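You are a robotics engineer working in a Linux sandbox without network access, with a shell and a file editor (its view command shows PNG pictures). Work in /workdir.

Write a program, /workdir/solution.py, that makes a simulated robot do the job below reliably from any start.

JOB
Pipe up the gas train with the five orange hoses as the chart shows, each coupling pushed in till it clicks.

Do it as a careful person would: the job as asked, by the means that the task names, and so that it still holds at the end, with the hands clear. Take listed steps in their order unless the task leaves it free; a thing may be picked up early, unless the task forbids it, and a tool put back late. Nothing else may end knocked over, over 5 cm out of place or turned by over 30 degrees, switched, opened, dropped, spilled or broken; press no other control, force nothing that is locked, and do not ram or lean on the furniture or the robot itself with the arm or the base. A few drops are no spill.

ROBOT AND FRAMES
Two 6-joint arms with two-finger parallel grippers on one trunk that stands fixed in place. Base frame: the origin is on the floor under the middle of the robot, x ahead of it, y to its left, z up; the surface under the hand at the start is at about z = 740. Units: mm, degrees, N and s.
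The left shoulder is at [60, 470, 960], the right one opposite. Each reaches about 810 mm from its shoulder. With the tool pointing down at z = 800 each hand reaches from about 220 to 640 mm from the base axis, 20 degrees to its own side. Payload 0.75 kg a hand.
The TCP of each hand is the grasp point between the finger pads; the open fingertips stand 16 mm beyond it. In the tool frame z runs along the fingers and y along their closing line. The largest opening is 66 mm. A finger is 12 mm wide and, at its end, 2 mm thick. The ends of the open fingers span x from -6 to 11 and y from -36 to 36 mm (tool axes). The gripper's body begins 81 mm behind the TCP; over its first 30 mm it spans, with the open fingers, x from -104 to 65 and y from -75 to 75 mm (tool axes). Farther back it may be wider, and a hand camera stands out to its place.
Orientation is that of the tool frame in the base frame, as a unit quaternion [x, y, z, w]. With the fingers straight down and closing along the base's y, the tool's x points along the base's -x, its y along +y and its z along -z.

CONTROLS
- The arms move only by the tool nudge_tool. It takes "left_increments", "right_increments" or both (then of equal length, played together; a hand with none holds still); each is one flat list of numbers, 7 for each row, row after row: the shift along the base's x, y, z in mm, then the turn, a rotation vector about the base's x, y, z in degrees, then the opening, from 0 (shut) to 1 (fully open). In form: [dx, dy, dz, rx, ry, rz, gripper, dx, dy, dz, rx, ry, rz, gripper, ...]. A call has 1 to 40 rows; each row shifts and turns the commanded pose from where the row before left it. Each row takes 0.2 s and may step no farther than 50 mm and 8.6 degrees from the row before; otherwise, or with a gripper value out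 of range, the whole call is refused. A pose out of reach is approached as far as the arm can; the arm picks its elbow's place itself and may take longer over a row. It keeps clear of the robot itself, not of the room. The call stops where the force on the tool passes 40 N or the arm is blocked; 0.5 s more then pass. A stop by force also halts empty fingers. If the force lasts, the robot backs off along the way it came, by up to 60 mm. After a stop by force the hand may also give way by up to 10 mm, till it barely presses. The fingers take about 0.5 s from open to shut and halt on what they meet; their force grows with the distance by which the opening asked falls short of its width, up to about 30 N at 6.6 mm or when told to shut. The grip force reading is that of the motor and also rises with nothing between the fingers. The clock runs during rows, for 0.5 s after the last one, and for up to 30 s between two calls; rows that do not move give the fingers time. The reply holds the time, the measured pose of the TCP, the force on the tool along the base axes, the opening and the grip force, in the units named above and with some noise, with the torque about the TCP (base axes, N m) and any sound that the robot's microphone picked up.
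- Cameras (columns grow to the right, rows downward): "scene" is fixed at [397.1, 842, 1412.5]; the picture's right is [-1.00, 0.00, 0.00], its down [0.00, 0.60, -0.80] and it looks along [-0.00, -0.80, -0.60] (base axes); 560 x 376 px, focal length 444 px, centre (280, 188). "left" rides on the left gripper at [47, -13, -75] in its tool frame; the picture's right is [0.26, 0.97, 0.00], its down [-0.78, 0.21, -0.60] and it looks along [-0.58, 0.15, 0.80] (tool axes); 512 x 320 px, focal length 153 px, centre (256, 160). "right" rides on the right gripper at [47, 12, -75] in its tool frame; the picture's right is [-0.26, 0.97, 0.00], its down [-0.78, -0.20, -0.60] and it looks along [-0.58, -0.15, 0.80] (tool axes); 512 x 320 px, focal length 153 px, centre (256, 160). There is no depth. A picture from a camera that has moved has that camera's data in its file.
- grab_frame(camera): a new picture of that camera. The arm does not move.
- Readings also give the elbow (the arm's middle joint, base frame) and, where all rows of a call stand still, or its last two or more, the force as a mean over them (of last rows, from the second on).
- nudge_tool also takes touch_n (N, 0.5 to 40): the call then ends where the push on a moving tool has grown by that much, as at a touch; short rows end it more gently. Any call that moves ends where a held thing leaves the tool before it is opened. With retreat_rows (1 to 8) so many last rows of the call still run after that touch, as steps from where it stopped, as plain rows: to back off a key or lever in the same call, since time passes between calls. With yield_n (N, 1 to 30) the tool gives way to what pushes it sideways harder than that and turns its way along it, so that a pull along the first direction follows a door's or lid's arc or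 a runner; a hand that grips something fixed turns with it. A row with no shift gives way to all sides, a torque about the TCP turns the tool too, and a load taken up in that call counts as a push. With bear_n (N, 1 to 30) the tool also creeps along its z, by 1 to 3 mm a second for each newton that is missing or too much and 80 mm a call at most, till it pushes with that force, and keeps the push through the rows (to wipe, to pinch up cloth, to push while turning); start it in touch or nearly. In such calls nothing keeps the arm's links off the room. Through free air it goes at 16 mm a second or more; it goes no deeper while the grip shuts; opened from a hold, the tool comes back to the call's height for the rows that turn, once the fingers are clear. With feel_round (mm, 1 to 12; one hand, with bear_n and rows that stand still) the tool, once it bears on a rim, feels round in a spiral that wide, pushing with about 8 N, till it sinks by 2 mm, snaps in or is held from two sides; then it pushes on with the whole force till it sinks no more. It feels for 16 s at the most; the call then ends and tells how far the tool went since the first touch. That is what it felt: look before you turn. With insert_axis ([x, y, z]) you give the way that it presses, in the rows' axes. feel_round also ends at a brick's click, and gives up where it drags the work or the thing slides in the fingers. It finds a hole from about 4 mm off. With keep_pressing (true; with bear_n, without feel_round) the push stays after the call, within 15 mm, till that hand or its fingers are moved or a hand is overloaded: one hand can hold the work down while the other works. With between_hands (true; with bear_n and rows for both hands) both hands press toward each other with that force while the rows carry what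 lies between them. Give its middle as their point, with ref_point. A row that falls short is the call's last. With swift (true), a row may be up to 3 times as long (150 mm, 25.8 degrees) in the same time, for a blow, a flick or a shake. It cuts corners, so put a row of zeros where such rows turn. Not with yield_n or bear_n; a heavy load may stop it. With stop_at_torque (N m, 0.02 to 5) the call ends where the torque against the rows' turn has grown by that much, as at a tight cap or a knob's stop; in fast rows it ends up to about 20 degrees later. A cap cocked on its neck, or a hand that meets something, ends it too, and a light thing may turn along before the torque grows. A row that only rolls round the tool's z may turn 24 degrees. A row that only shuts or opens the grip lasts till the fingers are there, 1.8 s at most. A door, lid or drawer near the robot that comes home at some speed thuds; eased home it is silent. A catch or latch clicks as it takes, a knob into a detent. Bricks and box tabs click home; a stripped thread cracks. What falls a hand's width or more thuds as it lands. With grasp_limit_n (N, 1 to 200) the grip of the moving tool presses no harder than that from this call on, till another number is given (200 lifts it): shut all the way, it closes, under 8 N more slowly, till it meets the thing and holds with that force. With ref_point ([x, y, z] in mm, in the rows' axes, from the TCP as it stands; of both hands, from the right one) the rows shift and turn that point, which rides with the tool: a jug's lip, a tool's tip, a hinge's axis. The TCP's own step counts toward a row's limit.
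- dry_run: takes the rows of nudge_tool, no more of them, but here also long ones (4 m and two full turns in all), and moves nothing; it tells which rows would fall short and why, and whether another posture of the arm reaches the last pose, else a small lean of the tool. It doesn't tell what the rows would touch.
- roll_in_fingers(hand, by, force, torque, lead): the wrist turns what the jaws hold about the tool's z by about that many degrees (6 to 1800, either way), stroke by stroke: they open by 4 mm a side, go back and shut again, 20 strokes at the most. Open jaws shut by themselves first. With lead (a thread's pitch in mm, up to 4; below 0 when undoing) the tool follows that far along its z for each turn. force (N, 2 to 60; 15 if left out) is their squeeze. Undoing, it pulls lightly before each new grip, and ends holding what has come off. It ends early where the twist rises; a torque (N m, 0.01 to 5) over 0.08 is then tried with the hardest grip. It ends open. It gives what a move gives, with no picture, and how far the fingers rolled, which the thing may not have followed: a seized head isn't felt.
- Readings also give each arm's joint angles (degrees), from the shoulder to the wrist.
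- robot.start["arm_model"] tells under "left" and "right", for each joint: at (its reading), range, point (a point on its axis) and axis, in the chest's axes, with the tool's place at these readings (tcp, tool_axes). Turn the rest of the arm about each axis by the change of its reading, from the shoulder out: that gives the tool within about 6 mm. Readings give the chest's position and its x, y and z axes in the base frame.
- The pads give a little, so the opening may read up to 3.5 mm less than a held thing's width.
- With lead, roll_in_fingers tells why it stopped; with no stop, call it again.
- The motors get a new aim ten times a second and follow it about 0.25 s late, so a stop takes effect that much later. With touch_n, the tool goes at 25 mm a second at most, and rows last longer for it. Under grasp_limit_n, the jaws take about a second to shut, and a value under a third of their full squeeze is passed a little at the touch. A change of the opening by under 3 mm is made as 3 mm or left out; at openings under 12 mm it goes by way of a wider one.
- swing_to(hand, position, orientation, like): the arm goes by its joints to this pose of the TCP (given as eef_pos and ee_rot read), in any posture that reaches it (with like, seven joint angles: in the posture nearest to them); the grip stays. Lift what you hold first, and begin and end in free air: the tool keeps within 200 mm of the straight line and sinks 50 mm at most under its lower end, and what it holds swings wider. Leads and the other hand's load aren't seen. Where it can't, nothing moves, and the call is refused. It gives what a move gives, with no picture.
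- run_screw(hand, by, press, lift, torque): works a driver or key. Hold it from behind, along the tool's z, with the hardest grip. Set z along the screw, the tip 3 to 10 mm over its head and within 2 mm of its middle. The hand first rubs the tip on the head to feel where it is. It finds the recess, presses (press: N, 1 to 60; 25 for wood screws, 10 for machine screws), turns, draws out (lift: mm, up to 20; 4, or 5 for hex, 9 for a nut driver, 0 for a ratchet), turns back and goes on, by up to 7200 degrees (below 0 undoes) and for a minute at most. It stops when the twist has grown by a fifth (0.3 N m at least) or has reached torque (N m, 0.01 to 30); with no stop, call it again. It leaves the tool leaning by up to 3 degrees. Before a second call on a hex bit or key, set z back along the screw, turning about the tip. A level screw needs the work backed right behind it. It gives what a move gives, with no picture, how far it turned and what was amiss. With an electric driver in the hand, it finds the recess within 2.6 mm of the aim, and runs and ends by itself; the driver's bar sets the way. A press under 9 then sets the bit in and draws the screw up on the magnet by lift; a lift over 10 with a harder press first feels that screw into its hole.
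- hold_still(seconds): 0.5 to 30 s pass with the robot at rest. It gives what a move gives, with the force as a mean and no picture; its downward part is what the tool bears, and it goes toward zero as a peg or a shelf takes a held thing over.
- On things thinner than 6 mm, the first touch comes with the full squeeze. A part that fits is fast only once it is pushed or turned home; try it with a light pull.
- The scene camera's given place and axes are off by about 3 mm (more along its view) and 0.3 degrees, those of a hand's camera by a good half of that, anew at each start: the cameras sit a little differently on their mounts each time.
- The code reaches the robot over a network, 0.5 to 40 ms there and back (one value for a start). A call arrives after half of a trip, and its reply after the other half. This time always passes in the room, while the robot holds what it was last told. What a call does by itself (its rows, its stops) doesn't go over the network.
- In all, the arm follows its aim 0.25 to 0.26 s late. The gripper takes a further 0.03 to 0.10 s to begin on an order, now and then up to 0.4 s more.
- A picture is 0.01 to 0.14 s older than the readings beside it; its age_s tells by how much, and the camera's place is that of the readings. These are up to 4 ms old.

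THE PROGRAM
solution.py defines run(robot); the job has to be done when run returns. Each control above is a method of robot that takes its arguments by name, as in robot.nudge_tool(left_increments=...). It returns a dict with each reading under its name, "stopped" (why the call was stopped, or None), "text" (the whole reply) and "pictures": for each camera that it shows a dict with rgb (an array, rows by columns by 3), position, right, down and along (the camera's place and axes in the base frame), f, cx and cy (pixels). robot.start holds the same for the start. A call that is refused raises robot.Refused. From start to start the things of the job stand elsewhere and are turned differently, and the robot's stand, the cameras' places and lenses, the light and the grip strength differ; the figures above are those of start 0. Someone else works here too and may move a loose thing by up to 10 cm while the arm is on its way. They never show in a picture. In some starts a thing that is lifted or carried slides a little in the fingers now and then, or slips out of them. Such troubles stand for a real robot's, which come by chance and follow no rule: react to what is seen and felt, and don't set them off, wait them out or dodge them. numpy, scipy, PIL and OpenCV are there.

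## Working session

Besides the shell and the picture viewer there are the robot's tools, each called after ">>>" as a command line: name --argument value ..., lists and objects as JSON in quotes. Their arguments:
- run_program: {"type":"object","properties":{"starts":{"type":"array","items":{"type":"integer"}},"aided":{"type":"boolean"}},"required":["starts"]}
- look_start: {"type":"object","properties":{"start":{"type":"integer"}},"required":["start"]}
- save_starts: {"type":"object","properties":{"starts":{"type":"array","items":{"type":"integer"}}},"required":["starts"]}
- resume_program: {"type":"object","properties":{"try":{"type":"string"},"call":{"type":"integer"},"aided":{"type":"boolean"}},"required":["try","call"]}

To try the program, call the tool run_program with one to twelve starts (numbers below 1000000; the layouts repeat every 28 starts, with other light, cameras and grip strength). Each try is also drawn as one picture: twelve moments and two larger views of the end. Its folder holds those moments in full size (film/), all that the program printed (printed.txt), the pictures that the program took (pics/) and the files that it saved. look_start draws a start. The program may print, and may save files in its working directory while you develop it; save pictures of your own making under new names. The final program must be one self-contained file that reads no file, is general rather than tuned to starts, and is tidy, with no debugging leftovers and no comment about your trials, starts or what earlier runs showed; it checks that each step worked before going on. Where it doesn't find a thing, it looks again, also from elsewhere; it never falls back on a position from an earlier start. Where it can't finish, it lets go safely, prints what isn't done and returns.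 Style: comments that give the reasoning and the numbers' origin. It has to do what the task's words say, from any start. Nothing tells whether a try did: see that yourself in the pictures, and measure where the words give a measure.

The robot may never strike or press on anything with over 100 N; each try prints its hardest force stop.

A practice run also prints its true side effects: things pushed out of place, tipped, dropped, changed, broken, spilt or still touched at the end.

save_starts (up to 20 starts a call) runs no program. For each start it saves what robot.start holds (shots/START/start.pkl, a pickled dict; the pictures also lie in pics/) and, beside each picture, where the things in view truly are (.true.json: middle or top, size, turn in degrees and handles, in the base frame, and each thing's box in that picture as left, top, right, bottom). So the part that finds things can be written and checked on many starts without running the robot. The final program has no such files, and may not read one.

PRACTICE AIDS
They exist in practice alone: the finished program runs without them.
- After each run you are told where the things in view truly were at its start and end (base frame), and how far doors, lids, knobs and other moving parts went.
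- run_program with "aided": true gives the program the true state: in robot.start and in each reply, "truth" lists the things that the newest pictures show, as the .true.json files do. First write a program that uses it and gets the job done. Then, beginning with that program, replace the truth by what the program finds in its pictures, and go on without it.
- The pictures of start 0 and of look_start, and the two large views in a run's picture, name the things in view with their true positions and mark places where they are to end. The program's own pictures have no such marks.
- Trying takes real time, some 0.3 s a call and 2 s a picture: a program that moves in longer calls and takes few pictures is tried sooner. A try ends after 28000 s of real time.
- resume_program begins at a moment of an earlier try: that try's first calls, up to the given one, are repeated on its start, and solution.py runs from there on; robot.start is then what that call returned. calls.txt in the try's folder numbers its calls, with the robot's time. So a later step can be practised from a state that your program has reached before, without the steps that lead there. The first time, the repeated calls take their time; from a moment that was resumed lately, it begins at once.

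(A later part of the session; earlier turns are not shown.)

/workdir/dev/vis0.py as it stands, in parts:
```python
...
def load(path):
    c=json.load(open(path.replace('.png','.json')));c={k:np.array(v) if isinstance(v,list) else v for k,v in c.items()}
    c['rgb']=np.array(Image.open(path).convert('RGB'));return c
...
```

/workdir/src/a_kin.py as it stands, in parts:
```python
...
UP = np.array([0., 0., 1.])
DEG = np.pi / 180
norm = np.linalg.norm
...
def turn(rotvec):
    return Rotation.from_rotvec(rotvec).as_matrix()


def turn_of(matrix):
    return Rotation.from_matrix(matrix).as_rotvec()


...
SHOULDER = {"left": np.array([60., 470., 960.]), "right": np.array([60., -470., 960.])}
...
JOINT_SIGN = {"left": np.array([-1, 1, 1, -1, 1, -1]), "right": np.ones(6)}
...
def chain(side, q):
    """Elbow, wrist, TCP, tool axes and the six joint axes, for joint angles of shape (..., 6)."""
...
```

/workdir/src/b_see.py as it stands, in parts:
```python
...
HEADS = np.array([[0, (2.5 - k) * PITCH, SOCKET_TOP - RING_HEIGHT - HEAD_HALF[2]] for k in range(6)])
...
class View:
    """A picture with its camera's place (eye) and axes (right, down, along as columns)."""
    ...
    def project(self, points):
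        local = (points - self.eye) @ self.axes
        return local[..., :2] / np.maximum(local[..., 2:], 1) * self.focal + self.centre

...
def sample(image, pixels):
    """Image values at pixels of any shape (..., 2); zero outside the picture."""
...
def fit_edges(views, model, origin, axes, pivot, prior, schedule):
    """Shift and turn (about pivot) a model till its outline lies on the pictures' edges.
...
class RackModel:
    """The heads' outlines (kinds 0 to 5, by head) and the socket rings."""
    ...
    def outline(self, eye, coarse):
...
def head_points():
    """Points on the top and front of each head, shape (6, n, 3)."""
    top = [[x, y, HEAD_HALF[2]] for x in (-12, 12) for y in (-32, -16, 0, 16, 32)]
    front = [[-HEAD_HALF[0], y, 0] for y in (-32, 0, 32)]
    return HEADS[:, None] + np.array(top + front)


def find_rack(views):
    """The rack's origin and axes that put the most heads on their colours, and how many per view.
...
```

>>> run_program --starts '[0,8,13,22]'

```text
start 0: the program ran to its end; ended at 136 s after 110 calls; force stops 0; side effects: none; picture: runs/013_start0/film.png
truly, at the start (base frame, mm): gas hose middle [286.0, 160.0, 744.0]; hose coupling middle [273.0, 341.0, 747.0], turned 3.0 degrees; hose coupling middle [295.0, -21.0, 747.0], turned -177.0 degrees; gas hose middle [381.0, 18.0, 744.0]; hose coupling middle [412.0, 197.0, 747.0], turned -10.0 degrees; hose coupling middle [343.0, -160.0, 747.0], turned 168.0 degrees; gas hose middle [490.0, 121.0, 744.0]; hose coupling middle [487.0, 301.0, 747.0], turned 5.0 degrees; hose coupling middle [464.0, -58.0, 747.0], turned 169.0 degrees; gas hose middle [433.0, -101.0, 744.0]; hose coupling middle [444.0, 81.0, 747.0], turned -5.0 degrees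; hose coupling middle [427.0, -282.0, 747.0], turned 180.0 degrees; gas hose middle [465.0, 189.0, 745.0]; hose coupling middle [440.0, 369.0, 747.0], turned 6.0 degrees; hose coupling middle [493.0, 10.0, 748.0], turned -169.0 degrees; hose chart middle [755.0, 175.0, 913.0], turned -107.0 degrees
truly, at the end (base frame, mm): gas hose middle [286.0, 160.0, 744.0]; hose coupling middle [273.0, 341.0, 747.0], turned 3.0 degrees; gas hose middle [381.0, 18.0, 744.0]; hose coupling middle [412.0, 197.0, 747.0], turned -10.0 degrees; hose coupling middle [343.0, -160.0, 747.0], turned 168.0 degrees; gas hose middle [490.0, 121.0, 744.0]; hose coupling middle [487.0, 301.0, 747.0], turned 5.0 degrees; hose coupling middle [464.0, -58.0, 747.0], turned 169.0 degrees; gas hose middle [433.0, -101.0, 744.0]; hose coupling middle [444.0, 81.0, 747.0], turned -5.0 degrees; hose coupling middle [427.0, -282.0, 747.0], turned 180.0 degrees; gas hose middle [465.0, 189.0, 745.0]; hose coupling middle [440.0, 369.0, 747.0], turned 6.0 degrees; hose coupling middle [493.0, 10.0, 748.0], turned -169.0 degrees; yellow tray middle [400.0, -505.0, 757.0], turned -90.0 degrees
7   78.4   52.3   69.5 -116.8] lead [ -3.8 -19.4  -1.3   3.9   0.8   1.4] [-1.8 -0.1 -7. ] [-0.1 -0.3  1.2] [-0.5  0.7 -2.6] [ 0.2 -1.   1. ] [ 1.4 -0.1 -0.5] [-0.1 -0.7 -1.2] 
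left [-56.5  39.1  70.7  46.4  46.5 -72.2] lead [ 1.4 -6.9 -8.6 -0.5 -5.7  4.2] [ 1.4  3.9 -1.5] 
left [ -5.3  -0.6 117.5 -20.6  59.4  51.5] lead [  3.9 -12.8  -0.2  -4.1   0.4   3.9] [ 0.5 -0.5  3.4] 
left [   4.3    8.1  131.3 -106.1   32.2  132.3] lead [-0.1 -3.9 -0.5 -2.5  0.7  0.5] [ 0.9  5.  -0.1] 
right [45.2 15.3 98.2  6.2 29.6 -2. ] lead [ -2.6 -17.6  -3.   -3.1   1.5   4.8] [-2.7  1.3 -2.9] [ 3.  -1.6  0. ] [-0.8 -3.6 -8. ] [-0.3 -1.3 -3.8] [-0.5  1.2 -4.3] [-0.3  0.9 -4. ] 
right [ 59.2  56.5  41.6 -38.2  43.9  52.5] lead [ -1.1  -4.8 -13.3  -3.3  -2.6   4.5] [-3.2  0.9 -3.8] 
right [ 30.7   7.5 116.   32.2  25.4 -50.6] lead [ -0.1 -15.2  -1.1  -1.8  -2.5   3.9] [ 1.3 -0.8  2.9] 
right [ 50.6  30.9  94.4  86.1 -20.3 -72.6] lead [  0.2  -5.4 -11.7   8.5  -0.5  -8.7] [ 2.1 -0.4  1.6] 
right [ 42.6  37.2  50.   -5.7 116.   39. ] lead [  1.2 -18.1  -4.8  -1.2   3.5   2.4] [0.8 1.3 0.4] [-0.1  0.2 -0. ] [ 0.9 -1.  -4.8] [-1.   1.6 -1.6] [0.6 0.4 0.1] [ 0.4  0.  -0.1] 
right [ 55.9  41.8  66.8 -48.3  39.1  67.6] lead [ 0.2 -6.5 -1.4 -2.9 -4.2  2.2] [-0.1 -0.8 -0.3] 
right [ 44.1   2.  111.4  -6.8  57.7  95.5] lead [ -3.8 -13.8  -1.9   1.9   2.    0.3] [-1.   0.7  2.6] 
right [ 57.6  42.8  62.7 -43.8  49.3  69.9] lead [  0.7  -2.4 -17.6  -4.4  -0.4  -5.1] [-1.1 -1.2 -1.4] 
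right [ 56.2  16.3  88.3 -28.5  86.7  93.3] lead [  3.3  -2.6 -13.1  -0.6   3.8   0.3] [-1.2 -0.5 -2.1] [0.3 0.8 1.3] [ 1.3  0.  -0.3] [ 1.  -0.4 -0.2] [ 0.9 -0.2  0.8] [1.2 0.3 0.1] 
right [ 52.5  39.   79.6 -74.9   9.2  79.2] lead [ -2.1  -4.7 -10.2  20.3  -0.3 -21. ] [ 3.3 -0.   1.7] 
right [ 62.   32.7  57.5 -12.9  78.3  61.4] lead [  0.3 -20.5 -13.8   2.    1.2  -3.2] [-2.7 -0.3 -6.7] 
right [ 55.7  32.1  92.5 -78.4  39.3 106.9] lead [ -3.1 -21.7  -1.4  -1.7  -2.3  -2.8] [-1.5 -0.4 -4.1] 
right [ 62.   21.5  92.  -30.1  58.5  88.9] lead [  1.2 -17.5  -1.9   1.3  -0.1  -1.6] [1.1 1.  1.4] [-0.2  1.6  1.1] [-0.3 -1.7 -2.2] [ 0.9 -0.6 -0. ] [1.7 0.2 1. ] [-0.8  0.6  0.3] 
right [ 50.5  35.9  80.9 -44.8  15.1  51.5] lead [ -0.5  -3.6 -16.9   8.6   2.7 -11.7] [-0.9 -2.7 -3.6] 
right [ 49.4  11.2 107.4 -40.3  52.4  78.6] lead [ -0.3 -14.   -2.5  -1.9   4.    3.1] [-0.1  1.2  2.4] 
right [ 33.   13.5 116.2 -48.3   6.1  51.8] lead [ -2.7  -3.   -3.8  36.5  -3.8 -40.1] [-1.  -0.9 -0.8] 
real 100 s, in calls 100 s

start 8: the program ran to its end; ended at 136 s after 110 calls; force stops 0; side effects: none; picture: runs/013_start8/film.png
truly, at the start (base frame, mm): gas hose middle [320.0, -60.0, 744.0]; hose coupling middle [334.0, 121.0, 747.0], turned -4.0 degrees; hose coupling middle [302.0, -241.0, 747.0], turned 174.0 degrees; gas hose middle [385.0, -101.0, 748.0]; hose coupling middle [481.0, 52.0, 755.0], turned -36.0 degrees; hose coupling middle [311.0, -265.0, 747.0], turned 164.0 degrees; gas hose middle [490.0, -9.0, 755.0]; hose coupling middle [363.0, 120.0, 747.0], turned 43.0 degrees; gas hose middle [359.0, -203.0, 748.0]; hose coupling middle [273.0, -44.0, 748.0], turned 30.0 degrees; hose coupling middle [434.0, -368.0, 747.0], turned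 -156.0 degrees; gas hose middle [462.0, 79.0, 744.0]; hose coupling middle [483.0, 260.0, 747.0], turned -7.0 degrees; hose coupling middle [439.0, -101.0, 747.0], turned 173.0 degrees; yellow tray middle [400.0, -655.0, 757.0], turned -90.0 degrees
truly, at the end (base frame, mm): gas hose middle [320.0, -60.0, 744.0]; hose coupling middle [334.0, 121.0, 747.0], turned -4.0 degrees; hose coupling middle [302.0, -241.0, 747.0], turned 174.0 degrees; gas hose middle [385.0, -101.0, 748.0]; hose coupling middle [481.0, 52.0, 755.0], turned -36.0 degrees; hose coupling middle [311.0, -265.0, 747.0], turned 164.0 degrees; gas hose middle [490.0, -9.0, 755.0]; hose coupling middle [363.0, 120.0, 747.0], turned 43.0 degrees; hose coupling middle [617.0, -136.0, 751.0], turned -134.0 degrees; gas hose middle [359.0, -203.0, 748.0]; hose coupling middle [273.0, -44.0, 748.0], turned 30.0 degrees; hose coupling middle [434.0, -368.0, 747.0], turned -156.0 degrees; gas hose middle [462.0, 79.0, 744.0]; hose coupling middle [483.0, 260.0, 747.0], turned -7.0 degrees; hose coupling middle [439.0, -101.0, 747.0], turned 173.0 degrees; sealing ring middle [335.0, 470.0, 746.0], turned -90.0 degrees
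2  43.3  19.1  93.9 -67.4] lead [ -2.   -4.5 -15.4  -0.3   4.8   2.8] [-8.1 -1.7 -7.3] [ 1.8  1.9 -2.2] [-0.2 -1.3  1.6] [-0.7  0.7 -3. ] [ 0.5  0.9 -1.3] [ 0.5  0.7 -1.4] 
left [-57.5  39.5  67.8  49.4  71.9 -97. ] lead [  0.1 -23.8   5.5   8.   -3.8  -8.2] [ 3.  -1.  -0.9] 
left [-52.2  39.9  53.  -10.   60.1  13.6] lead [  2.5  -6.9 -10.7  -1.5  -3.4   2.4] [-1.5 -1.4 -2.4] 
left [-41.6  15.8 111.7  52.8  12.5 -61.7] lead [  4.4 -16.9  -1.4   5.2  -5.4  -4.2] [-3.6  1.8 -3.2] 
right [ 29.9  -5.3 125.   -2.3  24.   20.1] lead [ -2.  -10.5  -9.6   2.4  -4.7  -4.9] [-2.8 -1.9 -5.2] [ 0.2  1.4 -0.2] [-0.8  1.8  0.5] [-0.5  0.6 -0.9] [-1.9 -1.3 -2.9] [-0.3 -2.  -2. ] 
right [ 39.6  12.7 119.3  66.1 -17.8 -54.3] lead [  4.1  -1.3 -12.3   4.5  -2.7  -4.1] [ 0.4 -2.   1.6] 
right [  7.2 -11.6 135.3  12.   37.2 -39.4] lead [-2.5 -8.  -2.8 -1.3 -0.6  2. ] [1.2 1.5 1.4] 
right [ 34.2   5.7 126.5 102.4 -33.8 -71.4] lead [ 3.  -1.3 -9.  -4.6 -1.3  3.3] [0.1 1.1 0.7] 
right [ 67.6  23.   98.1 117.3 -67.1 -56.8] lead [ -3.5 -19.5  -1.   -6.1   0.6   1.6] [-2.7  5.9 -1.9] [ 0.2  3.9 -2.5] [ 0.7  2.3 -5.6] [ 0.1 -0.4 -9. ] [-0.3  0.3 -2.9] [-0.3  0.3 -2. ] 
right [ 25.1   4.9 135.   75.9 -41.3 -44.7] lead [ -0.7 -10.1   1.1  -4.9  -0.8   4.6] [-0.4 -2.9  4.4] 
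right [   6.     0.8  124.3   46.2   62.6 -100.4] lead [ -2.8 -10.2 -10.3  -1.8   2.7  -0.3] [-5.  -0.4 -5.1] 
right [ 45.3  13.6 113.4 105.6 -32.8 -79. ] lead [-0.2 -4.6 -8.9  1.2  1.8 -0.1] [ 2.4 -0.7  2.5] 
right [ 23.7  -4.8 120.1  11.3  54.1 -66.5] lead [ -2.5 -10.   -9.7   1.8  -1.9   1.2] [-0.8 -2.3 -3.5] [-1.6 -1.9 -0.4] [ 0.8 -0.2  1.3] [ 1.  -0.   1.2] [-0.6  0.8 -1.2] [-0.8  0.1  2. ] 
right [ 11.   -2.5 139.7  22.  -10.9 -18.2] lead [-1.2  0.  -2.6  3.  -3.8 -3.5] [-1.4 -0.4 -0.3] 
right [ 47.8   4.8 108.  -22.6  66.6  88.8] lead [  3.7  -1.8 -11.6  -4.    2.7   2.2] [-0.6  0.8 -2.7] 
right [ 46.   17.6 112.4 -98.7  21.1 114.4] lead [-3.7 -3.4 -2.3 -1.2 -0.9 -1.2] [-1.8  2.8 -1.3] 
right [ 31.7  -9.7 131.8  -6.8  41.1  23. ] lead [ -3.3   0.2 -11.6   1.   -3.1  -0.3] [-0.1 -0.9  1. ] [-0.8 -0.7  0.3] [ 0.7  1.2 -0.6] [-0.3 -0.6 -1.8] [-0.7  0.1  1.2] [0.2 1.3 1.4] 
right [ 57.2  40.5  67.5 -50.5  72.2  98. ] lead [  1.   -5.  -11.   -5.5   2.7   1.4] [-1.7  2.3 -5.4] 
right [ 62.1  29.5  87.7 -16.   17.5  17.8] lead [  3.2 -20.6  -2.8  -3.4   0.4   3.3] [  0.6  -2.2 -15. ] 
right [ 28.9  12.7 119.3 -53.1  -8.5  47.2] lead [  3.1 -15.6   1.8  43.6  -1.4 -39.9] [ 3.  -2.5  3.8] 
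real 99 s, in calls 99 s

start 13: the program ran to its end; ended at 135 s after 110 calls; force stops 0; side effects: none; picture: runs/013_start13/film.png
truly, at the start (base frame, mm): gas hose middle [316.0, 229.0, 744.0]; hose coupling middle [346.0, 408.0, 747.0], turned -10.0 degrees; hose coupling middle [283.0, 50.0, 747.0], turned 170.0 degrees; gas hose middle [395.0, -6.0, 747.0]; hose coupling middle [332.0, 164.0, 747.0], turned 14.0 degrees; hose coupling middle [481.0, -165.0, 747.0], turned -144.0 degrees; gas hose middle [397.0, 175.0, 745.0]; hose coupling middle [417.0, 355.0, 747.0], turned -4.0 degrees; hose coupling middle [360.0, -2.0, 748.0], turned 167.0 degrees; gas hose middle [426.0, -45.0, 753.0]; hose coupling middle [477.0, 129.0, 749.0], turned -33.0 degrees; hose coupling middle [385.0, -221.0, 747.0], turned 172.0 degrees; gas hose middle [478.0, 246.0, 744.0]; hose coupling middle [501.0, 426.0, 747.0], turned -8.0 degrees; hose coupling middle [452.0, 67.0, 747.0], turned 172.0 degrees; reactor lid middle [505.0, 605.0, 760.0], turned -90.0 degrees
truly, at the end (base frame, mm): gas hose middle [316.0, 229.0, 744.0]; hose coupling middle [346.0, 408.0, 747.0], turned -10.0 degrees; hose coupling middle [283.0, 50.0, 747.0], turned 170.0 degrees; gas hose middle [395.0, -6.0, 747.0]; hose coupling middle [332.0, 164.0, 747.0], turned 14.0 degrees; hose coupling middle [481.0, -165.0, 747.0], turned -144.0 degrees; gas hose middle [397.0, 175.0, 745.0]; hose coupling middle [417.0, 355.0, 747.0], turned -4.0 degrees; hose coupling middle [360.0, -2.0, 748.0], turned 167.0 degrees; gas hose middle [426.0, -45.0, 753.0]; hose coupling middle [477.0, 129.0, 749.0], turned -33.0 degrees; hose coupling middle [385.0, -221.0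, 747.0], turned 172.0 degrees; gas hose middle [478.0, 246.0, 744.0]; hose coupling middle [501.0, 426.0, 747.0], turned -8.0 degrees; hose coupling middle [452.0, 67.0, 747.0], turned 172.0 degrees; sealing ring middle [335.0, 620.0, 746.0], turned -90.0 degrees
-71.7   36.4   74.    52.    69.4 -114.2] lead [  2.5 -20.1  -2.6   4.3  -1.3   5.3] [-1.3 -0.4 -6.7] [-1.2 -0.7 -2.5] [0.6 0.3 1.2] [ 0.1 -0.5  0.2] [-0.8 -0.5 -1.1] [-1.4 -0.2 -3.2] 
left [-55.2  42.6  64.3  44.4  47.2 -68.6] lead [  1.8  -4.  -16.5  -5.9  -1.5  12.3] [ 1.   3.5 -1.3] 
left [ -6.    3.1 112.9 -21.2  59.8  51.3] lead [  0.8 -14.   -0.3  -1.2   1.9  -0.2] [ 2.6 -0.8  4.5] 
left [   2.2   11.1  127.  -105.2   31.4  129.6] lead [ 0.7 -5.1  0.2 -2.3 -2.5  2.1] [ 0.  -0.3 -0.6] 
right [42.4 16.4 95.9  9.1 30.9 -6.3] lead [  2.1 -16.7  -8.4   5.5  -4.1  -5. ] [-2.   0.7 -2.6] [-0.5  1.4 -0.9] [ 0.8 -3.1 -5.6] [ 0.8 -2.1 -3.7] [-0.1 -1.3 -6.2] [-0.4  0.4 -0.1] 
right [ 57.   58.1  38.9 -35.1  43.   48.6] lead [  0.6  -6.1 -11.8  -4.6   1.8   3. ] [-4.   3.1 -6.1] 
right [ 28.2   9.8 112.8  33.   27.1 -52.8] lead [ -2.3 -15.9  -0.1   9.7  -2.2 -11.7] [ 1.6 -0.1  2.1] 
right [ 48.   31.8  92.3  89.8 -18.3 -77.9] lead [ 1.5 -4.6 -9.5 -8.1  1.5  3.8] [ 1.4 -1.7  1.4] 
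right [ 40.6  40.3  44.7  -7.2 118.1  36.8] lead [ -3.8 -18.5  -7.5   1.3   2.6  -2.9] [ 1.6 -0.5  0.4] [ 1.2 -2.2 -1.8] [ 0.3 -1.  -3.5] [ 1.  -1.2 -1.4] [ 0.3 -1.  -0.9] [ 1.2 -0.7 -0.9] 
right [ 53.5  42.8  65.3 -46.2  37.5  64.3] lead [ 2.5 -5.7 -3.6 -4.7  0.3  2. ] [-0.7 -0.7 -2. ] 
right [ 40.6   3.6 108.9  -6.2  57.9  91.6] lead [ -2.7 -13.6  -0.2  -0.4  -1.    4.5] [ 2.2 -0.2  5. ] 
right [ 55.5  44.2  60.4 -42.7  49.   67.1] lead [  1.   -5.5 -10.9  -4.7  -1.   -5.5] [-2.  -0.3 -2.5] 
right [ 53.4  17.1  87.1 -28.8  85.7  90.7] lead [ 5.3 -2.2 -2.2 -4.9  1.8  2.8] [ 0.   0.9 -2.8] [-0.6  0.2  0.3] [ 0.2 -0.9 -0. ] [1.8 0.6 2.4] [ 0.3 -0.2  1.2] [ 0.5  0.  -0.2] 
right [ 50.1  40.1  78.4 -63.1   7.2  66.5] lead [ -2.1  -4.6 -11.9   9.1   0.8 -12.7] [ 0.4 -2.4 -5.3] 
right [ 59.5  33.4  55.8 -12.1  78.1  58.7] lead [  2.7 -18.9 -11.5  -0.1   0.7   0.3] [-1.9  1.7 -3.2] 
right [ 52.9  32.7  90.9 -78.2  37.3 104.4] lead [ -2.1 -19.8   0.3  -4.6  -1.    7. ] [-0.7 -0.8 -2.2] 
right [ 59.   22.1  91.1 -29.6  57.4  85.8] lead [  2.8 -18.6  -1.1  -0.1  -0.8  -1.7] [-1.8 -0.3  0.2] [0.4 0.2 1.4] [1.5 0.7 1.4] [ 0.2 -0.3 -0.3] [ 0.4  0.2 -0.4] [ 0.1  0.  -0.6] 
right [ 48.3  37.2  78.2 -35.9  15.5  41.4] lead [-2.4 -4.9 -9.2 -3.1 -7.5  1. ] [-1.3 -3.  -3.7] 
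right [ 46.4  12.6 105.7 -40.6  51.3  77. ] lead [ -1.9 -16.5  -2.8   1.6   2.4  -2.1] [ 0.9 -0.6  1.4] 
right [ 30.2  15.3 113.2 -29.2   4.6  31. ] lead [ -2.7  -3.2  -3.9  73.   -1.6 -75.9] [1.5 0.3 2.9] 
real 99 s, in calls 99 s

start 22: the program ran to its end; ended at 136 s after 110 calls; force stops 0; side effects: none; picture: runs/013_start22/film.png
truly, at the start (base frame, mm): gas hose middle [246.0, 140.0, 744.0]; hose coupling middle [276.0, 319.0, 747.0], turned -10.0 degrees; hose coupling middle [214.0, -38.0, 747.0], turned 170.0 degrees; gas hose middle [243.0, -227.0, 744.0]; hose coupling middle [274.0, -48.0, 747.0], turned -10.0 degrees; hose coupling middle [210.0, -406.0, 747.0], turned 170.0 degrees; gas hose middle [307.0, -14.0, 744.0]; hose coupling middle [284.0, 166.0, 747.0], turned 6.0 degrees; hose coupling middle [326.0, -195.0, 747.0], turned -173.0 degrees; gas hose middle [396.0, -179.0, 744.0]; hose coupling middle [355.0, -2.0, 747.0], turned 13.0 degrees; hose coupling middle [434.0, -357.0, 747.0], turned -167.0 degrees; gas hose middle [395.0, 80.0, 744.0]; hose coupling middle [364.0, 259.0, 747.0], turned 9.0 degrees; hose coupling middle [423.0, -99.0, 747.0], turned -171.0 degrees
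truly, at the end (base frame, mm): gas hose middle [246.0, 140.0, 744.0]; hose coupling middle [214.0, -38.0, 747.0], turned 170.0 degrees; gas hose middle [243.0, -227.0, 744.0]; hose coupling middle [274.0, -48.0, 747.0], turned -10.0 degrees; hose coupling middle [210.0, -406.0, 747.0], turned 170.0 degrees; gas hose middle [307.0, -14.0, 744.0]; hose coupling middle [326.0, -195.0, 747.0], turned -173.0 degrees; gas hose middle [396.0, -179.0, 744.0]; hose coupling middle [355.0, -2.0, 747.0], turned 13.0 degrees; hose coupling middle [434.0, -357.0, 747.0], turned -167.0 degrees; hose coupling middle [423.0, -99.0, 747.0], turned -171.0 degrees; hose chart middle [721.0, -168.0, 913.0], turned -89.0 degrees; reactor lid middle [455.0, 455.0, 760.0], turned -90.0 degrees; yellow tray middle [350.0, -655.0, 757.0], turned -90.0 degrees
 56.9  -5.7] lead [ -3.4 -17.5 -10.6   2.9   0.4  -4.7] [ 0.7  1.1 -1.5] [-0.5  1.2 -0.3] [-0.6 -0.1  0.4] [ 0.4 -0.8 -0.1] [-1.7  0.8 -1.3] [-1.2 -0.1 -0.5] 
left [-32.8   7.8 131.2   4.4 -16.5  -2.9] lead [  3.9 -15.7  -1.    3.5  -2.3  -4.2] [ 1.8 -1.   3.3] 
left [-69.9  40.1  60.8  38.1  61.4 -58.3] lead [-0.4 -5.2 -9.5  7.  -1.4 -5.5] [-5.2 -2.3 -0.9] 
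left [ -64.1   40.5   79.9   70.2   72.2 -116.2] lead [ 3.7 -5.6 -1.8  5.   1.2 -1.2] [ 0.4 -0.5 -0.5] 
right [ 70.8  42.2  52.3 -27.9  68.1  49.5] lead [  3.  -22.5  -3.7  -1.8   0.   -0.5] [-4.1  1.8 -4.3] [ 0.4 -0.9 -3.2] [  0.3  -3.4 -10.6] [ 2.1  0.8 -0.1] [ 1.4 -0.3 -4.7] [ 0.7 -0.8 -5.8] 
right [ 62.   39.9  72.4 -55.9  59.8  94.8] lead [  0.6 -22.1   2.   -9.4   0.8   9.7] [ 1.8  0.2 -1.8] 
right [ 49.3   0.9 104.6 -14.4  61.   26.3] lead [ -3.7 -13.8  -1.    2.6  -0.4  -5.6] [-2.2  0.1  1.8] 
right [  52.1   20.6  112.6 -101.5   28.   122.4] lead [ 1.9 -5.7  0.1 -5.1 -2.1  2.8] [0.3 0.8 0.3] 
right [ 40.8 -26.9 147.4 -40.9  40.2  69.2] lead [ 1.8 -4.4 -2.8  0.3  1.6 -3.4] [-0.5  0.1  2.6] [-0.5 -1.   1.8] [-1.5 -1.6 -1.8] [-0.7 -0.2 -1.4] [0.7 0.1 0.1] [-0.1  0.1  1. ] 
right [ 31.6   0.7 142.6 -97.7  42.2 134.9] lead [ -3.6  -1.6 -10.   -1.    2.8   1.9] [-2.   0.3 -2.9] 
right [ 31.8  -3.3 130.4 -38.5  41.3  84.7] lead [  2.7 -10.9  -9.6  -0.1   1.7  -2.1] [ 0.6  0.9 -3.5] 
right [  36.8    3.3  137.1 -118.3   25.4  137.1] lead [ 2.  -1.  -2.3 -3.4  1.4  4.1] [0.  0.3 0.6] 
right [ 61.2  22.6  87.  -18.4  60.3  51.3] lead [  2.9 -14.7  -0.2  -2.   -3.6   1.8] [-2.9  0.  -2.7] [ 1.  -0.3 -0.4] [ 2.4 -2.2 -0.8] [ 0.2 -1.1  0.3] [-0.1 -0.5 -0.3] [-0.2 -0.5 -0.3] 
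right [ 50.1  17.1 112.9 -85.6  24.  105.6] lead [ -3.2 -16.1  -0.4  -5.8  -1.4   2.8] [-1.1  0.5 -1.6] 
right [ 54.3  -3.7 108.4 -12.4  60.9  58.8] lead [  2.1 -11.6  -9.6   1.5  -0.7  -5.3] [ 0.2 -0.   2.7] 
right [  43.1    8.   133.3 -112.8   31.6  136.5] lead [ -4.   -2.8   1.4 -16.4   0.   14.7] [-0.2  0.1 -0.1] 
right [49.   9.7 90.5 -9.2 80.3 86.3] lead [  3.2 -13.4  -3.9  -2.2  -1.2   0.3] [ 0.4  0.3 -0. ] [ 2.6 -3.9 -1.3] [-0.9 -0.1 -1.4] [-1.3  0.1 -1. ] [ 0.9 -0.8  0.1] [ 0.1 -1.2  0.1] 
right [ 64.2  42.9  66.4 -52.9  50.   81.3] lead [  0.2  -6.9  -4.7 -11.   -4.8   4.7] [-3.1  1.7 -2.4] 
right [ 53.   11.9 112.2   1.4  16.1  -2.6] lead [ -3.1 -16.   -1.2   6.2  -3.3  -6.8] [ 1.1  1.  -0.1] 
right [ 39.3  -0.4 135.2  93.2 -32.3 -64.1] lead [ -4.3  -9.   -1.9 -10.   -2.4   7.2] [-2.  -0.8  2.3] 
real 101 s, in calls 101 s
```

```bash
cd /workdir; cat > tmp/lib.py <<'EOF'
import pickle, glob, sys, os, time, json
from PIL import Image
for _f in sorted(glob.glob('/workdir/src/*.py')): exec(compile(open(_f).read(), _f, 'exec'))
np.set_printoptions(precision=2, suppress=True, linewidth=190)
def loadlog(run):
    L = pickle.load(open(glob.glob(f'/workdir/runs/{run}/**/log.pkl', recursive=True)[0], 'rb'))
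    return L
def pic(entry):
    c, p = next(iter(entry['r']['pictures'].items())); p = dict(p); p['rgb'] = cv2.imdecode(p['png'], 1); return c, p
def montage(ims, cols, out):
    h = max(i.shape[0] for i in ims); w = max(i.shape[1] for i in ims); rows = (len(ims) + cols - 1) // cols
    M = np.zeros((rows * h, cols * w, 3), np.uint8)
    for k, i in enumerate(ims): M[k // cols * h:k // cols * h + i.shape[0], k % cols * w:k % cols * w + i.shape[1]] = i
    Image.fromarray(M).save(out)
def dots(view, P, s=2, col=(0, 255, 0), im=None, r=1):
    if im is None: im = cv2.resize(view.image.astype(np.uint8), None, fx=s, fy=s, interpolation=cv2.INTER_CUBIC)
    for p in view.project(np.atleast_2d(P)) * s:
        if abs(p).max() < 5000: cv2.circle(im, (int(p[0]), int(p[1])), r, col, -1)
    return im
EOF
cat > tmp/lead.py <<'EOF'
exec(open('/workdir/tmp/lib.py').read())
def loads(side,q):
    # gravity torque features: point masses along the arm
    e,w,t,R,ax=chain(side,q);S=SHOULDER[side];piv=[S,S,e,w,w,w]
    pts=[((S+e)/2,.8,1),((e+w)/2,.7,2),(w,.3,3),(w+R[:,2]*80,.75,5)]
    return np.array([sum(m*9.8e-3*np.cross(p-piv[j],-UP)@ax[j] for p,m,k in pts if k>=j) for j in range(6)])
D=[]
for ri,run in enumerate(['013_start0','013_start8','013_start13','013_start22']):
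    prev={}
    for l in loadlog(run):
        if l.get('note') in('pose','fine'):
            s=l['side']
            if s in prev: D.append((ri,s=='left',l['note']=='pose',l['q']-prev[s],(l['aim']-l['q'])/DEG,loads(s,l['q']),l['q']))
            prev[s]=l['q']
for j in range(6):
  for grp in [None]+[(r,s) for r in range(4) for s in (0,1)]:
    rows=[d for d in D if abs(d[3][j])>.3*DEG and abs(d[6][4])>.35 and (grp is None or (d[0],d[1])==grp)]
    s=np.sign([d[3][j] for d in rows]);t=np.array([d[5][j] for d in rows]);y=np.array([d[4][j] for d in rows]);big=np.array([abs(d[3][j])>3*DEG for d in rows])
    X=np.c_[s,t,s*abs(t),1+0*s] if j in(1,2,3,4) else np.c_[s,1+0*s]
    if grp is None: X=np.c_[X,s*big]
    elif j in (1,2): X=X[:,[1,2]]
    elif j in (3,4): X=X[:,[0,1]]
    c=np.linalg.lstsq(X,y,rcond=None)[0];
    if grp is None or j<3: print(j,grp,len(y),c.round(3),'rms %.2f'%np.std(y-X@c),'load',t.min().round(1),t.max().round(1))
EOF
python tmp/lead.py
```

```text
0 None 122 [ 0.23 -0.01 -0.06] rms 0.14 load 0.0 0.0
0 (0, 0) 17 [ 0.1  -0.06] rms 0.11 load 0.0 0.0
0 (0, 1) 15 [0.19 0.02] rms 0.13 load 0.0 0.0
0 (1, 0) 15 [ 0.18 -0.07] rms 0.19 load 0.0 0.0
0 (1, 1) 16 [0.18 0.03] rms 0.09 load 0.0 0.0
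0 (2, 0) 12 [ 0.19 -0.03] rms 0.07 load 0.0 0.0
0 (2, 1) 14 [0.15 0.04] rms 0.12 load 0.0 0.0
0 (3, 0) 18 [ 0.23 -0.05] rms 0.13 load 0.0 0.0
0 (3, 1) 15 [0.29 0.06] rms 0.10 load 0.0 0.0
1 None 131 [ 0.05 -0.14  0.08 -0.03  0.04] rms 0.16 load 2.0 10.5
1 (0, 0) 14 [-0.14  0.1 ] rms 0.15 load 5.4 10.4
1 (0, 1) 19 [-0.14  0.09] rms 0.13 load 3.0 10.1
1 (1, 0) 15 [-0.16  0.09] rms 0.21 load 3.6 9.0
1 (1, 1) 16 [-0.15  0.08] rms 0.25 load 5.9 9.9
1 (2, 0) 16 [-0.15  0.09] rms 0.11 load 5.6 10.5
1 (2, 1) 17 [-0.15  0.1 ] rms 0.13 load 3.5 10.4
1 (3, 0) 18 [-0.14  0.09] rms 0.12 load 2.0 9.4
1 (3, 1) 16 [-0.14  0.09] rms 0.10 load 4.9 9.3
2 None 168 [ 0.09 -0.28  0.07  0.52  0.06] rms 0.28 load 2.7 4.5
2 (0, 0) 21 [-0.19  0.12] rms 0.17 load 3.7 4.4
2 (0, 1) 20 [-0.15  0.12] rms 0.21 load 2.7 4.3
2 (1, 0) 19 [-0.12  0.11] rms 0.31 load 3.0 4.0
2 (1, 1) 24 [-0.14  0.08] rms 0.42 load 3.7 4.4
2 (2, 0) 21 [-0.12  0.09] rms 0.19 load 3.8 4.5
2 (2, 1) 20 [-0.17  0.15] rms 0.19 load 2.8 4.4
2 (3, 0) 24 [-0.12  0.09] rms 0.24 load 2.8 4.3
2 (3, 1) 19 [-0.17  0.1 ] rms 0.20 load 3.5 4.3
3 None 166 [-0.06 -0.99  0.06 -0.04  0.21] rms 0.28 load -0.5 0.4
4 None 161 [-0.   -0.49 -0.07 -0.    0.15] rms 0.20 load -0.4 0.5
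5 None 155 [0.03 0.04 0.23] rms 0.33 load -0.0 0.0
```

```bash
cd /workdir; cat > tmp/lead2.py <<'EOF'
exec(open('/workdir/tmp/lib.py').read())
for run in ['013_start0','013_start22']:
    L=[l for l in loadlog(run) if l.get('note') in('pose','fine')]
    for a,b in list(zip(L,L[1:]))[:44]:
        if b['note']=='fine':
            print(' | '.join('%5.2f %5.2f %5.2f'%((b['aim'][j]-a['aim'][j])/DEG,(b['q'][j]-a['q'][j])/DEG,(b['aim'][j]-b['q'][j])/DEG) for j in range(5)))
            if a['note']=='pose': pass
        elif a['note']=='fine': print()
EOF
python tmp/lead2.py
```

```text
-0.70 -0.06 -0.38 | -1.30 -0.07 -1.37 | -1.00 -0.23 -0.72 | -0.41 -0.94 -0.19 |  0.50  0.53 -0.13
 0.81 -0.02  0.45 | -0.54 -0.86 -1.05 | -0.44 -0.40 -0.75 |  1.00  1.14 -0.33 | -0.21 -0.27 -0.07
 0.10  0.25  0.30 |  1.23  0.51 -0.33 | -0.03 -0.05 -0.73 | -0.49 -0.45 -0.36 |  0.00 -0.02 -0.04
-0.90 -0.30 -0.31 | -0.80 -0.01 -1.12 | -0.09 -0.05 -0.78 | -0.14 -0.29 -0.21 |  0.00  0.05 -0.09
 0.68 -0.02  0.38 | -0.10 -0.04 -1.18 | -0.04 -0.09 -0.73 |  0.04  0.34 -0.52 | -0.06  0.06 -0.21

-0.22 -0.01  0.01 | -0.73 -0.55 -1.45 | -1.63 -0.77 -1.05 | -0.85 -0.80 -0.01 |  0.00  0.12  0.12
-0.79 -0.41 -0.37 | -0.21 -0.37 -1.29 |  1.32  0.54 -0.27 | -0.20 -0.21  0.01 |  0.54  0.12  0.54
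-0.37 -0.57 -0.17 |  1.13  0.10 -0.26 | -0.86 -0.07 -1.06 |  0.00 -0.01  0.02 |  0.30  0.65  0.19
 0.56  0.14  0.25 | -1.11 -0.02 -1.35 |  0.81  0.02 -0.27 |  0.00 -0.41  0.43 | -1.09 -0.74 -0.16
 0.02  0.05  0.22 | -0.10 -0.12 -1.32 |  0.00 -0.01 -0.26 |  0.39  0.41  0.41 |  0.84  0.72 -0.04

-0.07 -0.04 -0.20 |  0.08  0.32 -0.55 | -0.05 -0.46 -0.84 |  0.53  0.14  0.68 |  0.17  0.53 -0.12
-0.57 -0.46 -0.31 |  0.03  0.10 -0.62 | -0.38 -0.47 -0.75 |  0.16  0.51  0.33 |  0.35  0.48 -0.25
-0.11 -0.23 -0.19 | -0.92 -0.04 -1.50 |  0.73  0.08 -0.10 | -0.39  0.02 -0.07 |  0.17  0.15 -0.23
 0.00 -0.02 -0.17 |  0.97  0.05 -0.58 |  0.00  0.16 -0.25 | -0.04 -0.50  0.39 | -0.04 -0.06 -0.21
 0.00 -0.01 -0.16 | -0.95 -0.04 -1.49 | -0.65 -0.06 -0.85 |  0.14  0.15  0.38 | -0.10 -0.02 -0.29

 0.52 -0.01  0.39 | -0.53 -0.34 -2.10 | -1.40 -0.71 -0.90 |  0.36  0.39  0.46 |  0.23  0.92 -0.14
-0.59 -0.01 -0.19 |  2.52  0.95 -0.53 | -1.46 -1.19 -1.16 | -0.82 -0.54  0.18 |  0.03 -0.32  0.20
-0.10 -0.02 -0.27 | -1.38 -0.03 -1.88 | -0.27 -0.59 -0.84 |  0.54  0.06  0.66 | -0.12  0.25 -0.16
 0.72  0.20  0.25 |  1.49  0.24 -0.63 |  0.77  0.11 -0.18 |  0.07  0.31  0.42 |  0.00 -0.22  0.07
-0.72 -0.10 -0.38 | -1.32 -0.01 -1.94 |  0.03 -0.02 -0.13 | -0.39 -0.35  0.39 | -0.03 -0.04  0.08

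-0.89 -0.81 -0.09 | -0.54 -0.06 -0.78 | -0.12 -0.26 -1.14 |  0.32  0.85 -0.06 | -0.11 -0.16 -0.31
 0.90  0.66  0.15 | -0.22  0.06 -1.07 |  2.34  1.63 -0.43 | -0.95 -0.85 -0.16 | -0.42 -0.94  0.21
 0.16  0.14  0.18 | -0.10 -0.03 -1.14 | -1.64 -0.77 -1.30 |  0.24 -0.13  0.20 |  0.46  0.64  0.03
-0.31  0.02 -0.15 | -0.56  0.00 -1.70 | -0.09 -0.24 -1.15 |  0.00  0.45 -0.25 |  0.10  0.17 -0.05
-0.10  0.01 -0.26 | -0.10 -0.05 -1.76 |  0.87  0.02 -0.30 | -0.30 -0.24 -0.31 |  0.18 -0.01  0.15

 0.16  0.37  0.31 | -1.30 -0.32 -1.27 | -1.00 -0.17 -0.84 | -0.40 -1.02 -0.08 |  0.50  0.54 -0.24
 0.08  0.20  0.19 | -0.57 -0.62 -1.23 | -0.41 -0.37 -0.88 |  0.77  1.27 -0.58 | -0.31 -0.30 -0.25
-0.66 -0.03 -0.44 |  0.98  0.02 -0.28 | -0.04 -0.09 -0.83 | -0.38 -0.70 -0.26 | -0.05 -0.10 -0.20
-0.17 -0.23 -0.37 |  0.26  0.05 -0.06 | -0.14  0.05 -1.02 |  0.00 -0.09 -0.18 |  0.00 -0.22  0.02
 0.63  0.03  0.22 |  0.14  0.31 -0.23 | -0.10 -0.15 -0.97 |  0.00 -0.42  0.24 | -0.02  0.12 -0.12

 0.23  0.29  0.38 |  1.37  0.17 -0.25 | -1.03 -0.26 -1.00 | -0.23 -0.33  0.32 |  0.38  0.23  0.02
 0.30  0.17  0.52 | -1.39 -0.01 -1.62 |  1.52  0.61 -0.09 |  0.26  1.15 -0.57 | -0.70 -0.19 -0.50
 0.13  0.45  0.20 | -0.10 -0.27 -1.45 |  0.15  0.30 -0.24 | -0.01 -0.61  0.03 | -0.36 -1.09  0.23
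-0.81 -0.27 -0.34 | -0.11 -0.05 -1.51 |  0.11  0.07 -0.20 | -0.07  0.45 -0.49 |  0.48  0.80 -0.09
-0.11 -0.12 -0.33 | -0.06 -0.13 -1.44 |  0.03  0.09 -0.25 | -0.10 -1.29  0.70 |  0.21  0.19 -0.06

-0.02  0.02 -0.34 | -0.32 -0.25 -1.84 | -0.70 -0.62 -1.49 |  0.73  0.40  0.27 |  0.56  0.57  0.30
-0.24 -0.25 -0.33 |  1.72  0.05 -0.17 | -0.84 -0.87 -1.47 | -0.47 -0.11 -0.09 |  0.31  0.20  0.40
 0.68  0.03  0.32 |  0.28  0.44 -0.33 |  1.14  0.25 -0.58 |  0.00 -0.03 -0.06 |  0.10  0.27  0.24
 0.07  0.02  0.38 | -1.84 -0.18 -1.99 |  0.05  0.10 -0.63 |  0.00 -0.14  0.08 | -0.48 -0.17 -0.07
 0.10  0.09  0.38 | -0.01 -0.01 -1.99 | -0.89 -0.56 -0.96 |  0.33  0.14  0.28 | -0.05 -0.05 -0.07

-0.04  0.00 -0.21 | -0.05 -0.19 -1.68 | -0.60  0.06 -1.20 | -0.25 -0.37 -0.10 |  0.00  0.08  0.30
 1.18  0.56  0.41 |  1.74  0.59 -0.52 | -0.45 -0.68 -0.96 | -0.15 -0.09 -0.16 | -0.69 -0.07 -0.31
 0.09  0.17  0.33 |  0.00  0.06 -0.57 |  0.53  0.07 -0.51 |  0.00 -0.33  0.17 | -0.10 -0.44  0.02
-0.69 -0.05 -0.31 | -1.16 -0.02 -1.71 |  0.00  0.06 -0.57 | -0.26 -0.36  0.27 |  0.63  0.62  0.03
-0.04 -0.01 -0.34 | -0.10 -0.06 -1.75 | -0.46  0.03 -1.06 |  0.10  0.08  0.29 | -0.36 -0.37  0.04

-0.59 -0.46 -0.22 | -0.51  0.05 -0.99 | -0.24 -0.32 -1.23 |  0.04  0.01 -0.15 |  0.52  0.43  0.00
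 0.25 -0.04  0.08 | -0.33 -0.05 -1.26 |  2.40  1.46 -0.29 |  0.00  0.15 -0.29 | -0.59 -0.47 -0.11
 0.10  0.01  0.17 | -0.51  0.04 -1.82 | -1.73 -1.80 -0.23 | -0.02 -0.05 -0.26 |  0.00  0.44 -0.56
 0.08  0.01  0.24 | -0.18 -0.07 -1.92 |  0.94  0.80 -0.08 |  0.00 -0.05 -0.21 |  0.05 -0.31 -0.19
 0.10  0.04  0.30 | -0.49 -0.17 -2.25 |  0.21  0.50 -0.37 |  0.00 -0.03 -0.18 | -0.08 -0.27  0.00
```

```bash
cd /workdir; cat >> src/b_see.py <<'EOF'


def rough_turn(view, origin, axes):
    """The turn of the rack about the camera, up to 9 degrees a way, that best puts the coloured
    heads on their colours and the gaps between them off these."""
    heads = origin + head_points()[1:] @ axes.T
    around = origin + (HEADS[1:, None] + [[0, 52, 0], [0, -52, 0], [32, 0, 14], [-30, 0, -12]]) @ axes.T
    masks = [cv2.GaussianBlur(mask, (0, 0), 2) for mask in view.heads[1:]]
    best = np.zeros(3)
    for span, step in ((9, 1.5), (1, .5)):
        ticks = np.arange(-span, span + .1, step) * DEG
        turns = best + np.stack(np.meshgrid(ticks, ticks, ticks), -1).reshape(-1, 3)
        spins, score = turn(turns).transpose(0, 2, 1), -(norm(turns, axis=1) / (15 * DEG))**2
        for mask, on, off in zip(masks, heads, around):
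            for points, weight in ((on, 1), (off, -.5)):
                score += weight * sample(mask, view.project(view.eye + (points - view.eye) @ spins)).mean(1)
        best = turns[score.argmax()]
    return best
EOF
cat > tmp/fits.py <<'EOF'
exec(open('/workdir/tmp/lib.py').read())
out={}
for run in ['013_start0','013_start8','013_start13','013_start22']:
    L=loadlog(run);rk=[l for l in L if l.get('note')=='rack'][0];res=[];ims=[];last=None
    st=pickle.load(open('/workdir/shots/%s/start.pkl'%run.split('start')[1],'rb'))
    sv=View(st['pictures']['scene']);o,R,sc=find_rack([sv]);print(run,'scene',o,turn_of(R)/DEG,sc,'hands',rk['o'],turn_of(rk['R'])/DEG)
    x,H,k,f=fit_edges([sv],RackModel(),o,R,o+[0,0,850],np.diag([15,15,4,.005,.005,.05])**2,((6,3),(4,1.5),(3,.8),(2,.5)));print(x[:3],x[3:]/DEG,f[k<6].mean())
    o=o+x[:3]*[1,1,0];R=np.eye(3)
    for l in L:
        if l.get('call')=='grab_frame':
            c,p=pic(l);v=View(p);t=time.time();w=rough_turn(v,o,R);t1=time.time()
            o1,R1=v.eye+turn(w)@(o-v.eye),turn(w)@R
            x,H,k,f=fit_edges([v],RackModel(),o1,R1,v.eye,np.diag([12,12,12,.05,.05,.05])**2,((14,7),(10,4),(8,3),(4,1.5),(3,.8),(2,.5)))
            o2,R2=v.eye+x[:3]+turn(x[3:])@(o1-v.eye),turn(x[3:])@R1
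            # camera in world
            M=R@R2.T;eye=o+M@(v.eye-o2);ax=M@v.axes
            q=np.array(last[c+'_joint angles'])[[0,1,3,4,5,6]]*DEG*JOINT_SIGN[c]
            res.append(dict(c=c,q=q,eye0=v.eye,ax0=v.axes,eye=eye,ax=ax,H=H,good=f[k<6].mean(),n=(k<6).sum()))
            if run=='013_start8':print(c,'d',eye-v.eye,'rot',turn_of(M)/DEG,'sd',np.sqrt(np.diag(np.linalg.inv(H+1e-6*np.eye(6))))*[1,1,1,57,57,57],'%.2f %.2f'%(f[k<6].mean(),f[k>=6].mean()),(k<6).sum(),'%.2f %.2f'%(t1-t,time.time()-t1))
            v.eye,v.axes=eye,ax;ims.append(dots(v,o+RackModel().outline((eye-o)@R,False)[0]@R.T,1,r=0))
        elif 'call' in l: last=l['r']
    out[run]=res
    montage(ims[:12],3,'/workdir/tmp/f_%s.png'%run)
pickle.dump(out,open('/workdir/tmp/fits.pkl','wb'))
EOF
python tmp/fits.py
```

```text
013_start0 scene [556.  70.   0.] [0. 0. 0.] 4.850293 hands [544.  86.   0.] [ 0.   0.  -1.5]
[ 1.94 -9.53  1.98] [-0.3   0.03 -0.08] 0.7267676670311883
013_start8 scene [ 552. -106.    0.] [0. 0. 0.] 4.849317 hands [ 532. -126.    0.] [0. 0. 3.]
[ 7.99 18.79  0.47] [ 0.1   0.1  -0.06] 0.5850126889227744
left d [ 0.38 -2.74 11.53] rot [-1.03 -1.77 -2.57] sd [9.02 1.11 9.77 0.15 1.86 0.14] 0.29 0.31 228 0.01 0.05
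right d [-2.2   5.29 -1.77] rot [ 2.86 -1.75  1.69] sd [7.14 1.32 7.72 0.12 1.48 0.15] 0.36 0.31 231 0.02 0.05
left d [0.59 4.08 0.94] rot [-0.17 -4.28 -0.69] sd [2.45 0.59 4.62 0.08 1.15 0.12] 0.39 0.43 213 0.01 0.04
left d [-7.63 12.06  0.07] rot [ 3.32 -3.49  1.46] sd [0.4  0.3  1.2  0.04 0.42 0.06] 0.69 0.65 161 0.01 0.04
left d [-4.03  0.79 -0.5 ] rot [-2.36 -3.21 -2.53] sd [2.31 0.8  4.33 0.07 0.93 0.12] 0.46 0.55 184 0.02 0.04
left d [-12.65  -2.65  -0.79] rot [ 0.35 -0.77 -4.45] sd [0.56 0.35 1.53 0.06 0.49 0.07] 0.64 0.57 159 0.01 0.04
left d [-9.33 -0.07  3.73] rot [-1.17 -1.72 -4.1 ] sd [2.4  0.77 4.29 0.1  0.94 0.12] 0.64 0.60 182 0.02 0.04
left d [-4.99  1.1   4.35] rot [-0.64 -4.86 -2.57] sd [0.82 0.23 1.55 0.04 0.55 0.05] 0.56 0.62 207 0.01 0.04
left d [-8.85 -2.4   0.81] rot [-1.68 -2.91 -2.87] sd [2.11 0.83 2.94 0.11 0.86 0.14] 0.60 0.47 141 0.01 0.04
left d [-10.27  -1.57   1.96] rot [-0.58 -1.62 -4.28] sd [0.66 0.24 1.41 0.05 0.49 0.04] 0.74 0.63 188 0.02 0.04
left d [-10.78  -4.55   1.07] rot [-1.24 -1.16 -3.79] sd [2.46 1.24 4.63 0.13 1.   0.2 ] 0.64 0.61 131 0.01 0.04
left d [-7.38 -0.21  3.6 ] rot [-1.57 -3.4  -3.46] sd [0.74 0.23 1.49 0.05 0.58 0.07] 0.57 0.63 180 0.01 0.04
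left d [-12.03  -1.17   0.38] rot [-0.45 -1.23 -4.41] sd [1.22 0.45 3.04 0.06 0.69 0.06] 0.65 0.56 226 0.02 0.05
left d [-13.57  -2.75  -2.25] rot [ 0.54 -0.52 -4.48] sd [0.46 0.36 1.39 0.06 0.49 0.08] 0.69 0.58 129 0.01 0.04
left d [-4.53 -3.63 -0.77] rot [-1.75 -2.16 -2.66] sd [1.94 0.88 4.08 0.09 1.02 0.16] 0.39 0.43 151 0.02 0.04
left d [-10.18  -3.78   1.53] rot [-0.43 -0.65 -4.29] sd [1.12 0.63 2.05 0.11 0.73 0.15] 0.77 0.67 100 0.02 0.04
left d [-2.29 -0.03  0.4 ] rot [-1.88 -4.1  -1.43] sd [2.6  0.5  2.74 0.09 0.91 0.09] 0.60 0.58 161 0.01 0.04
left d [-7.52  7.56  3.8 ] rot [-1.94 -1.06 -6.29] sd [1.17 0.32 2.63 0.1  0.86 0.08] 0.35 0.31 210 0.01 0.04
right d [2.33 5.19 2.38] rot [ 1.98 -2.36  0.23] sd [2.02 0.45 3.09 0.05 0.79 0.07] 0.51 0.45 222 0.01 0.05
right d [ 2.23 -5.12 -0.05] rot [-0.99 -2.65 -2.51] sd [0.65 0.23 1.26 0.04 0.45 0.04] 0.60 0.51 175 0.02 0.04
right d [ 3.27  0.69 -6.21] rot [ 0.58 -4.3  -0.11] sd [2.89 0.68 5.27 0.1  1.19 0.16] 0.31 0.29 210 0.01 0.04
right d [-4.31 -8.01 -0.06] rot [-2.47 -0.06 -2.6 ] sd [0.96 0.83 2.1  0.1  0.67 0.2 ] 0.59 0.53 88 0.02 0.04
right d [-4.18 -8.03 -2.57] rot [-2.47 -0.32 -2.67] sd [1.64 1.03 4.09 0.09 0.9  0.18] 0.48 0.42 150 0.01 0.04
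right d [-4.34 -0.01 -2.28] rot [-0.9  -2.45  0.69] sd [ 2.69 10.91  6.72  1.26  2.27  3.33] 0.14 0.09 24 0.01 0.03
right d [ 4.54  2.41 -0.54] rot [-0.54 -2.39 -2.03] sd [2.32 0.45 4.01 0.11 1.04 0.14] 0.40 0.31 184 0.01 0.04
right d [-2.08 -7.93 -1.05] rot [-2.25 -0.39 -2.67] sd [0.79 0.32 1.56 0.05 0.51 0.06] 0.62 0.56 152 0.02 0.04
right d [-0.01  5.9  -7.43] rot [ 1.65 -4.36 -0.27] sd [2.35 0.59 3.31 0.08 0.86 0.11] 0.45 0.34 205 0.01 0.04
right d [ 0.28 -2.15  1.77] rot [-0.69 -3.6  -1.39] sd [1.17 0.52 2.06 0.09 0.64 0.16] 0.66 0.45 97 0.02 0.04
right d [-5.51  6.73 -5.51] rot [ 2.91 -2.06  1.57] sd [3.05 1.36 4.89 0.13 1.12 0.2 ] 0.39 0.43 135 0.01 0.04
right d [-8.27  3.91 -2.72] rot [0.86 2.1  2.32] sd [0.66 0.27 1.63 0.04 0.54 0.05] 0.57 0.48 187 0.02 0.04
right d [-10.   -19.44 -10.44] rot [ 2.75 -4.51  5.04] sd [3.8  1.16 7.84 0.17 1.6  0.2 ] 0.11 0.16 222 0.01 0.05
right d [-3.4   6.21 -0.83] rot [2.06 0.98 2.52] sd [0.92 0.3  1.78 0.06 0.65 0.07] 0.49 0.47 150 0.01 0.04
right d [-1.8   8.35 -1.49] rot [ 3.11 -1.81  1.04] sd [1.53 1.91 4.25 0.15 0.94 0.37] 0.47 0.43 101 0.01 0.04
right d [-5.25  6.99  1.54] rot [2.17 0.1  2.65] sd [0.78 0.28 1.47 0.05 0.57 0.07] 0.56 0.48 175 0.01 0.04
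013_start13 scene [544.  42.   0.] [0. 0. 0.] 4.9395456 hands [564.  78.   0.] [0.  0.  4.5]
[ 9.01 13.88 -1.35] [0.14 0.05 0.04] 0.6743851028251044
013_start22 scene [500. -98.   0.] [0. 0. 0.] 4.9050736 hands [496. -94.   0.] [0. 0. 0.]
[ 9.97  8.61 -1.41] [0.1  0.04 0.06] 0.562644561415745
```

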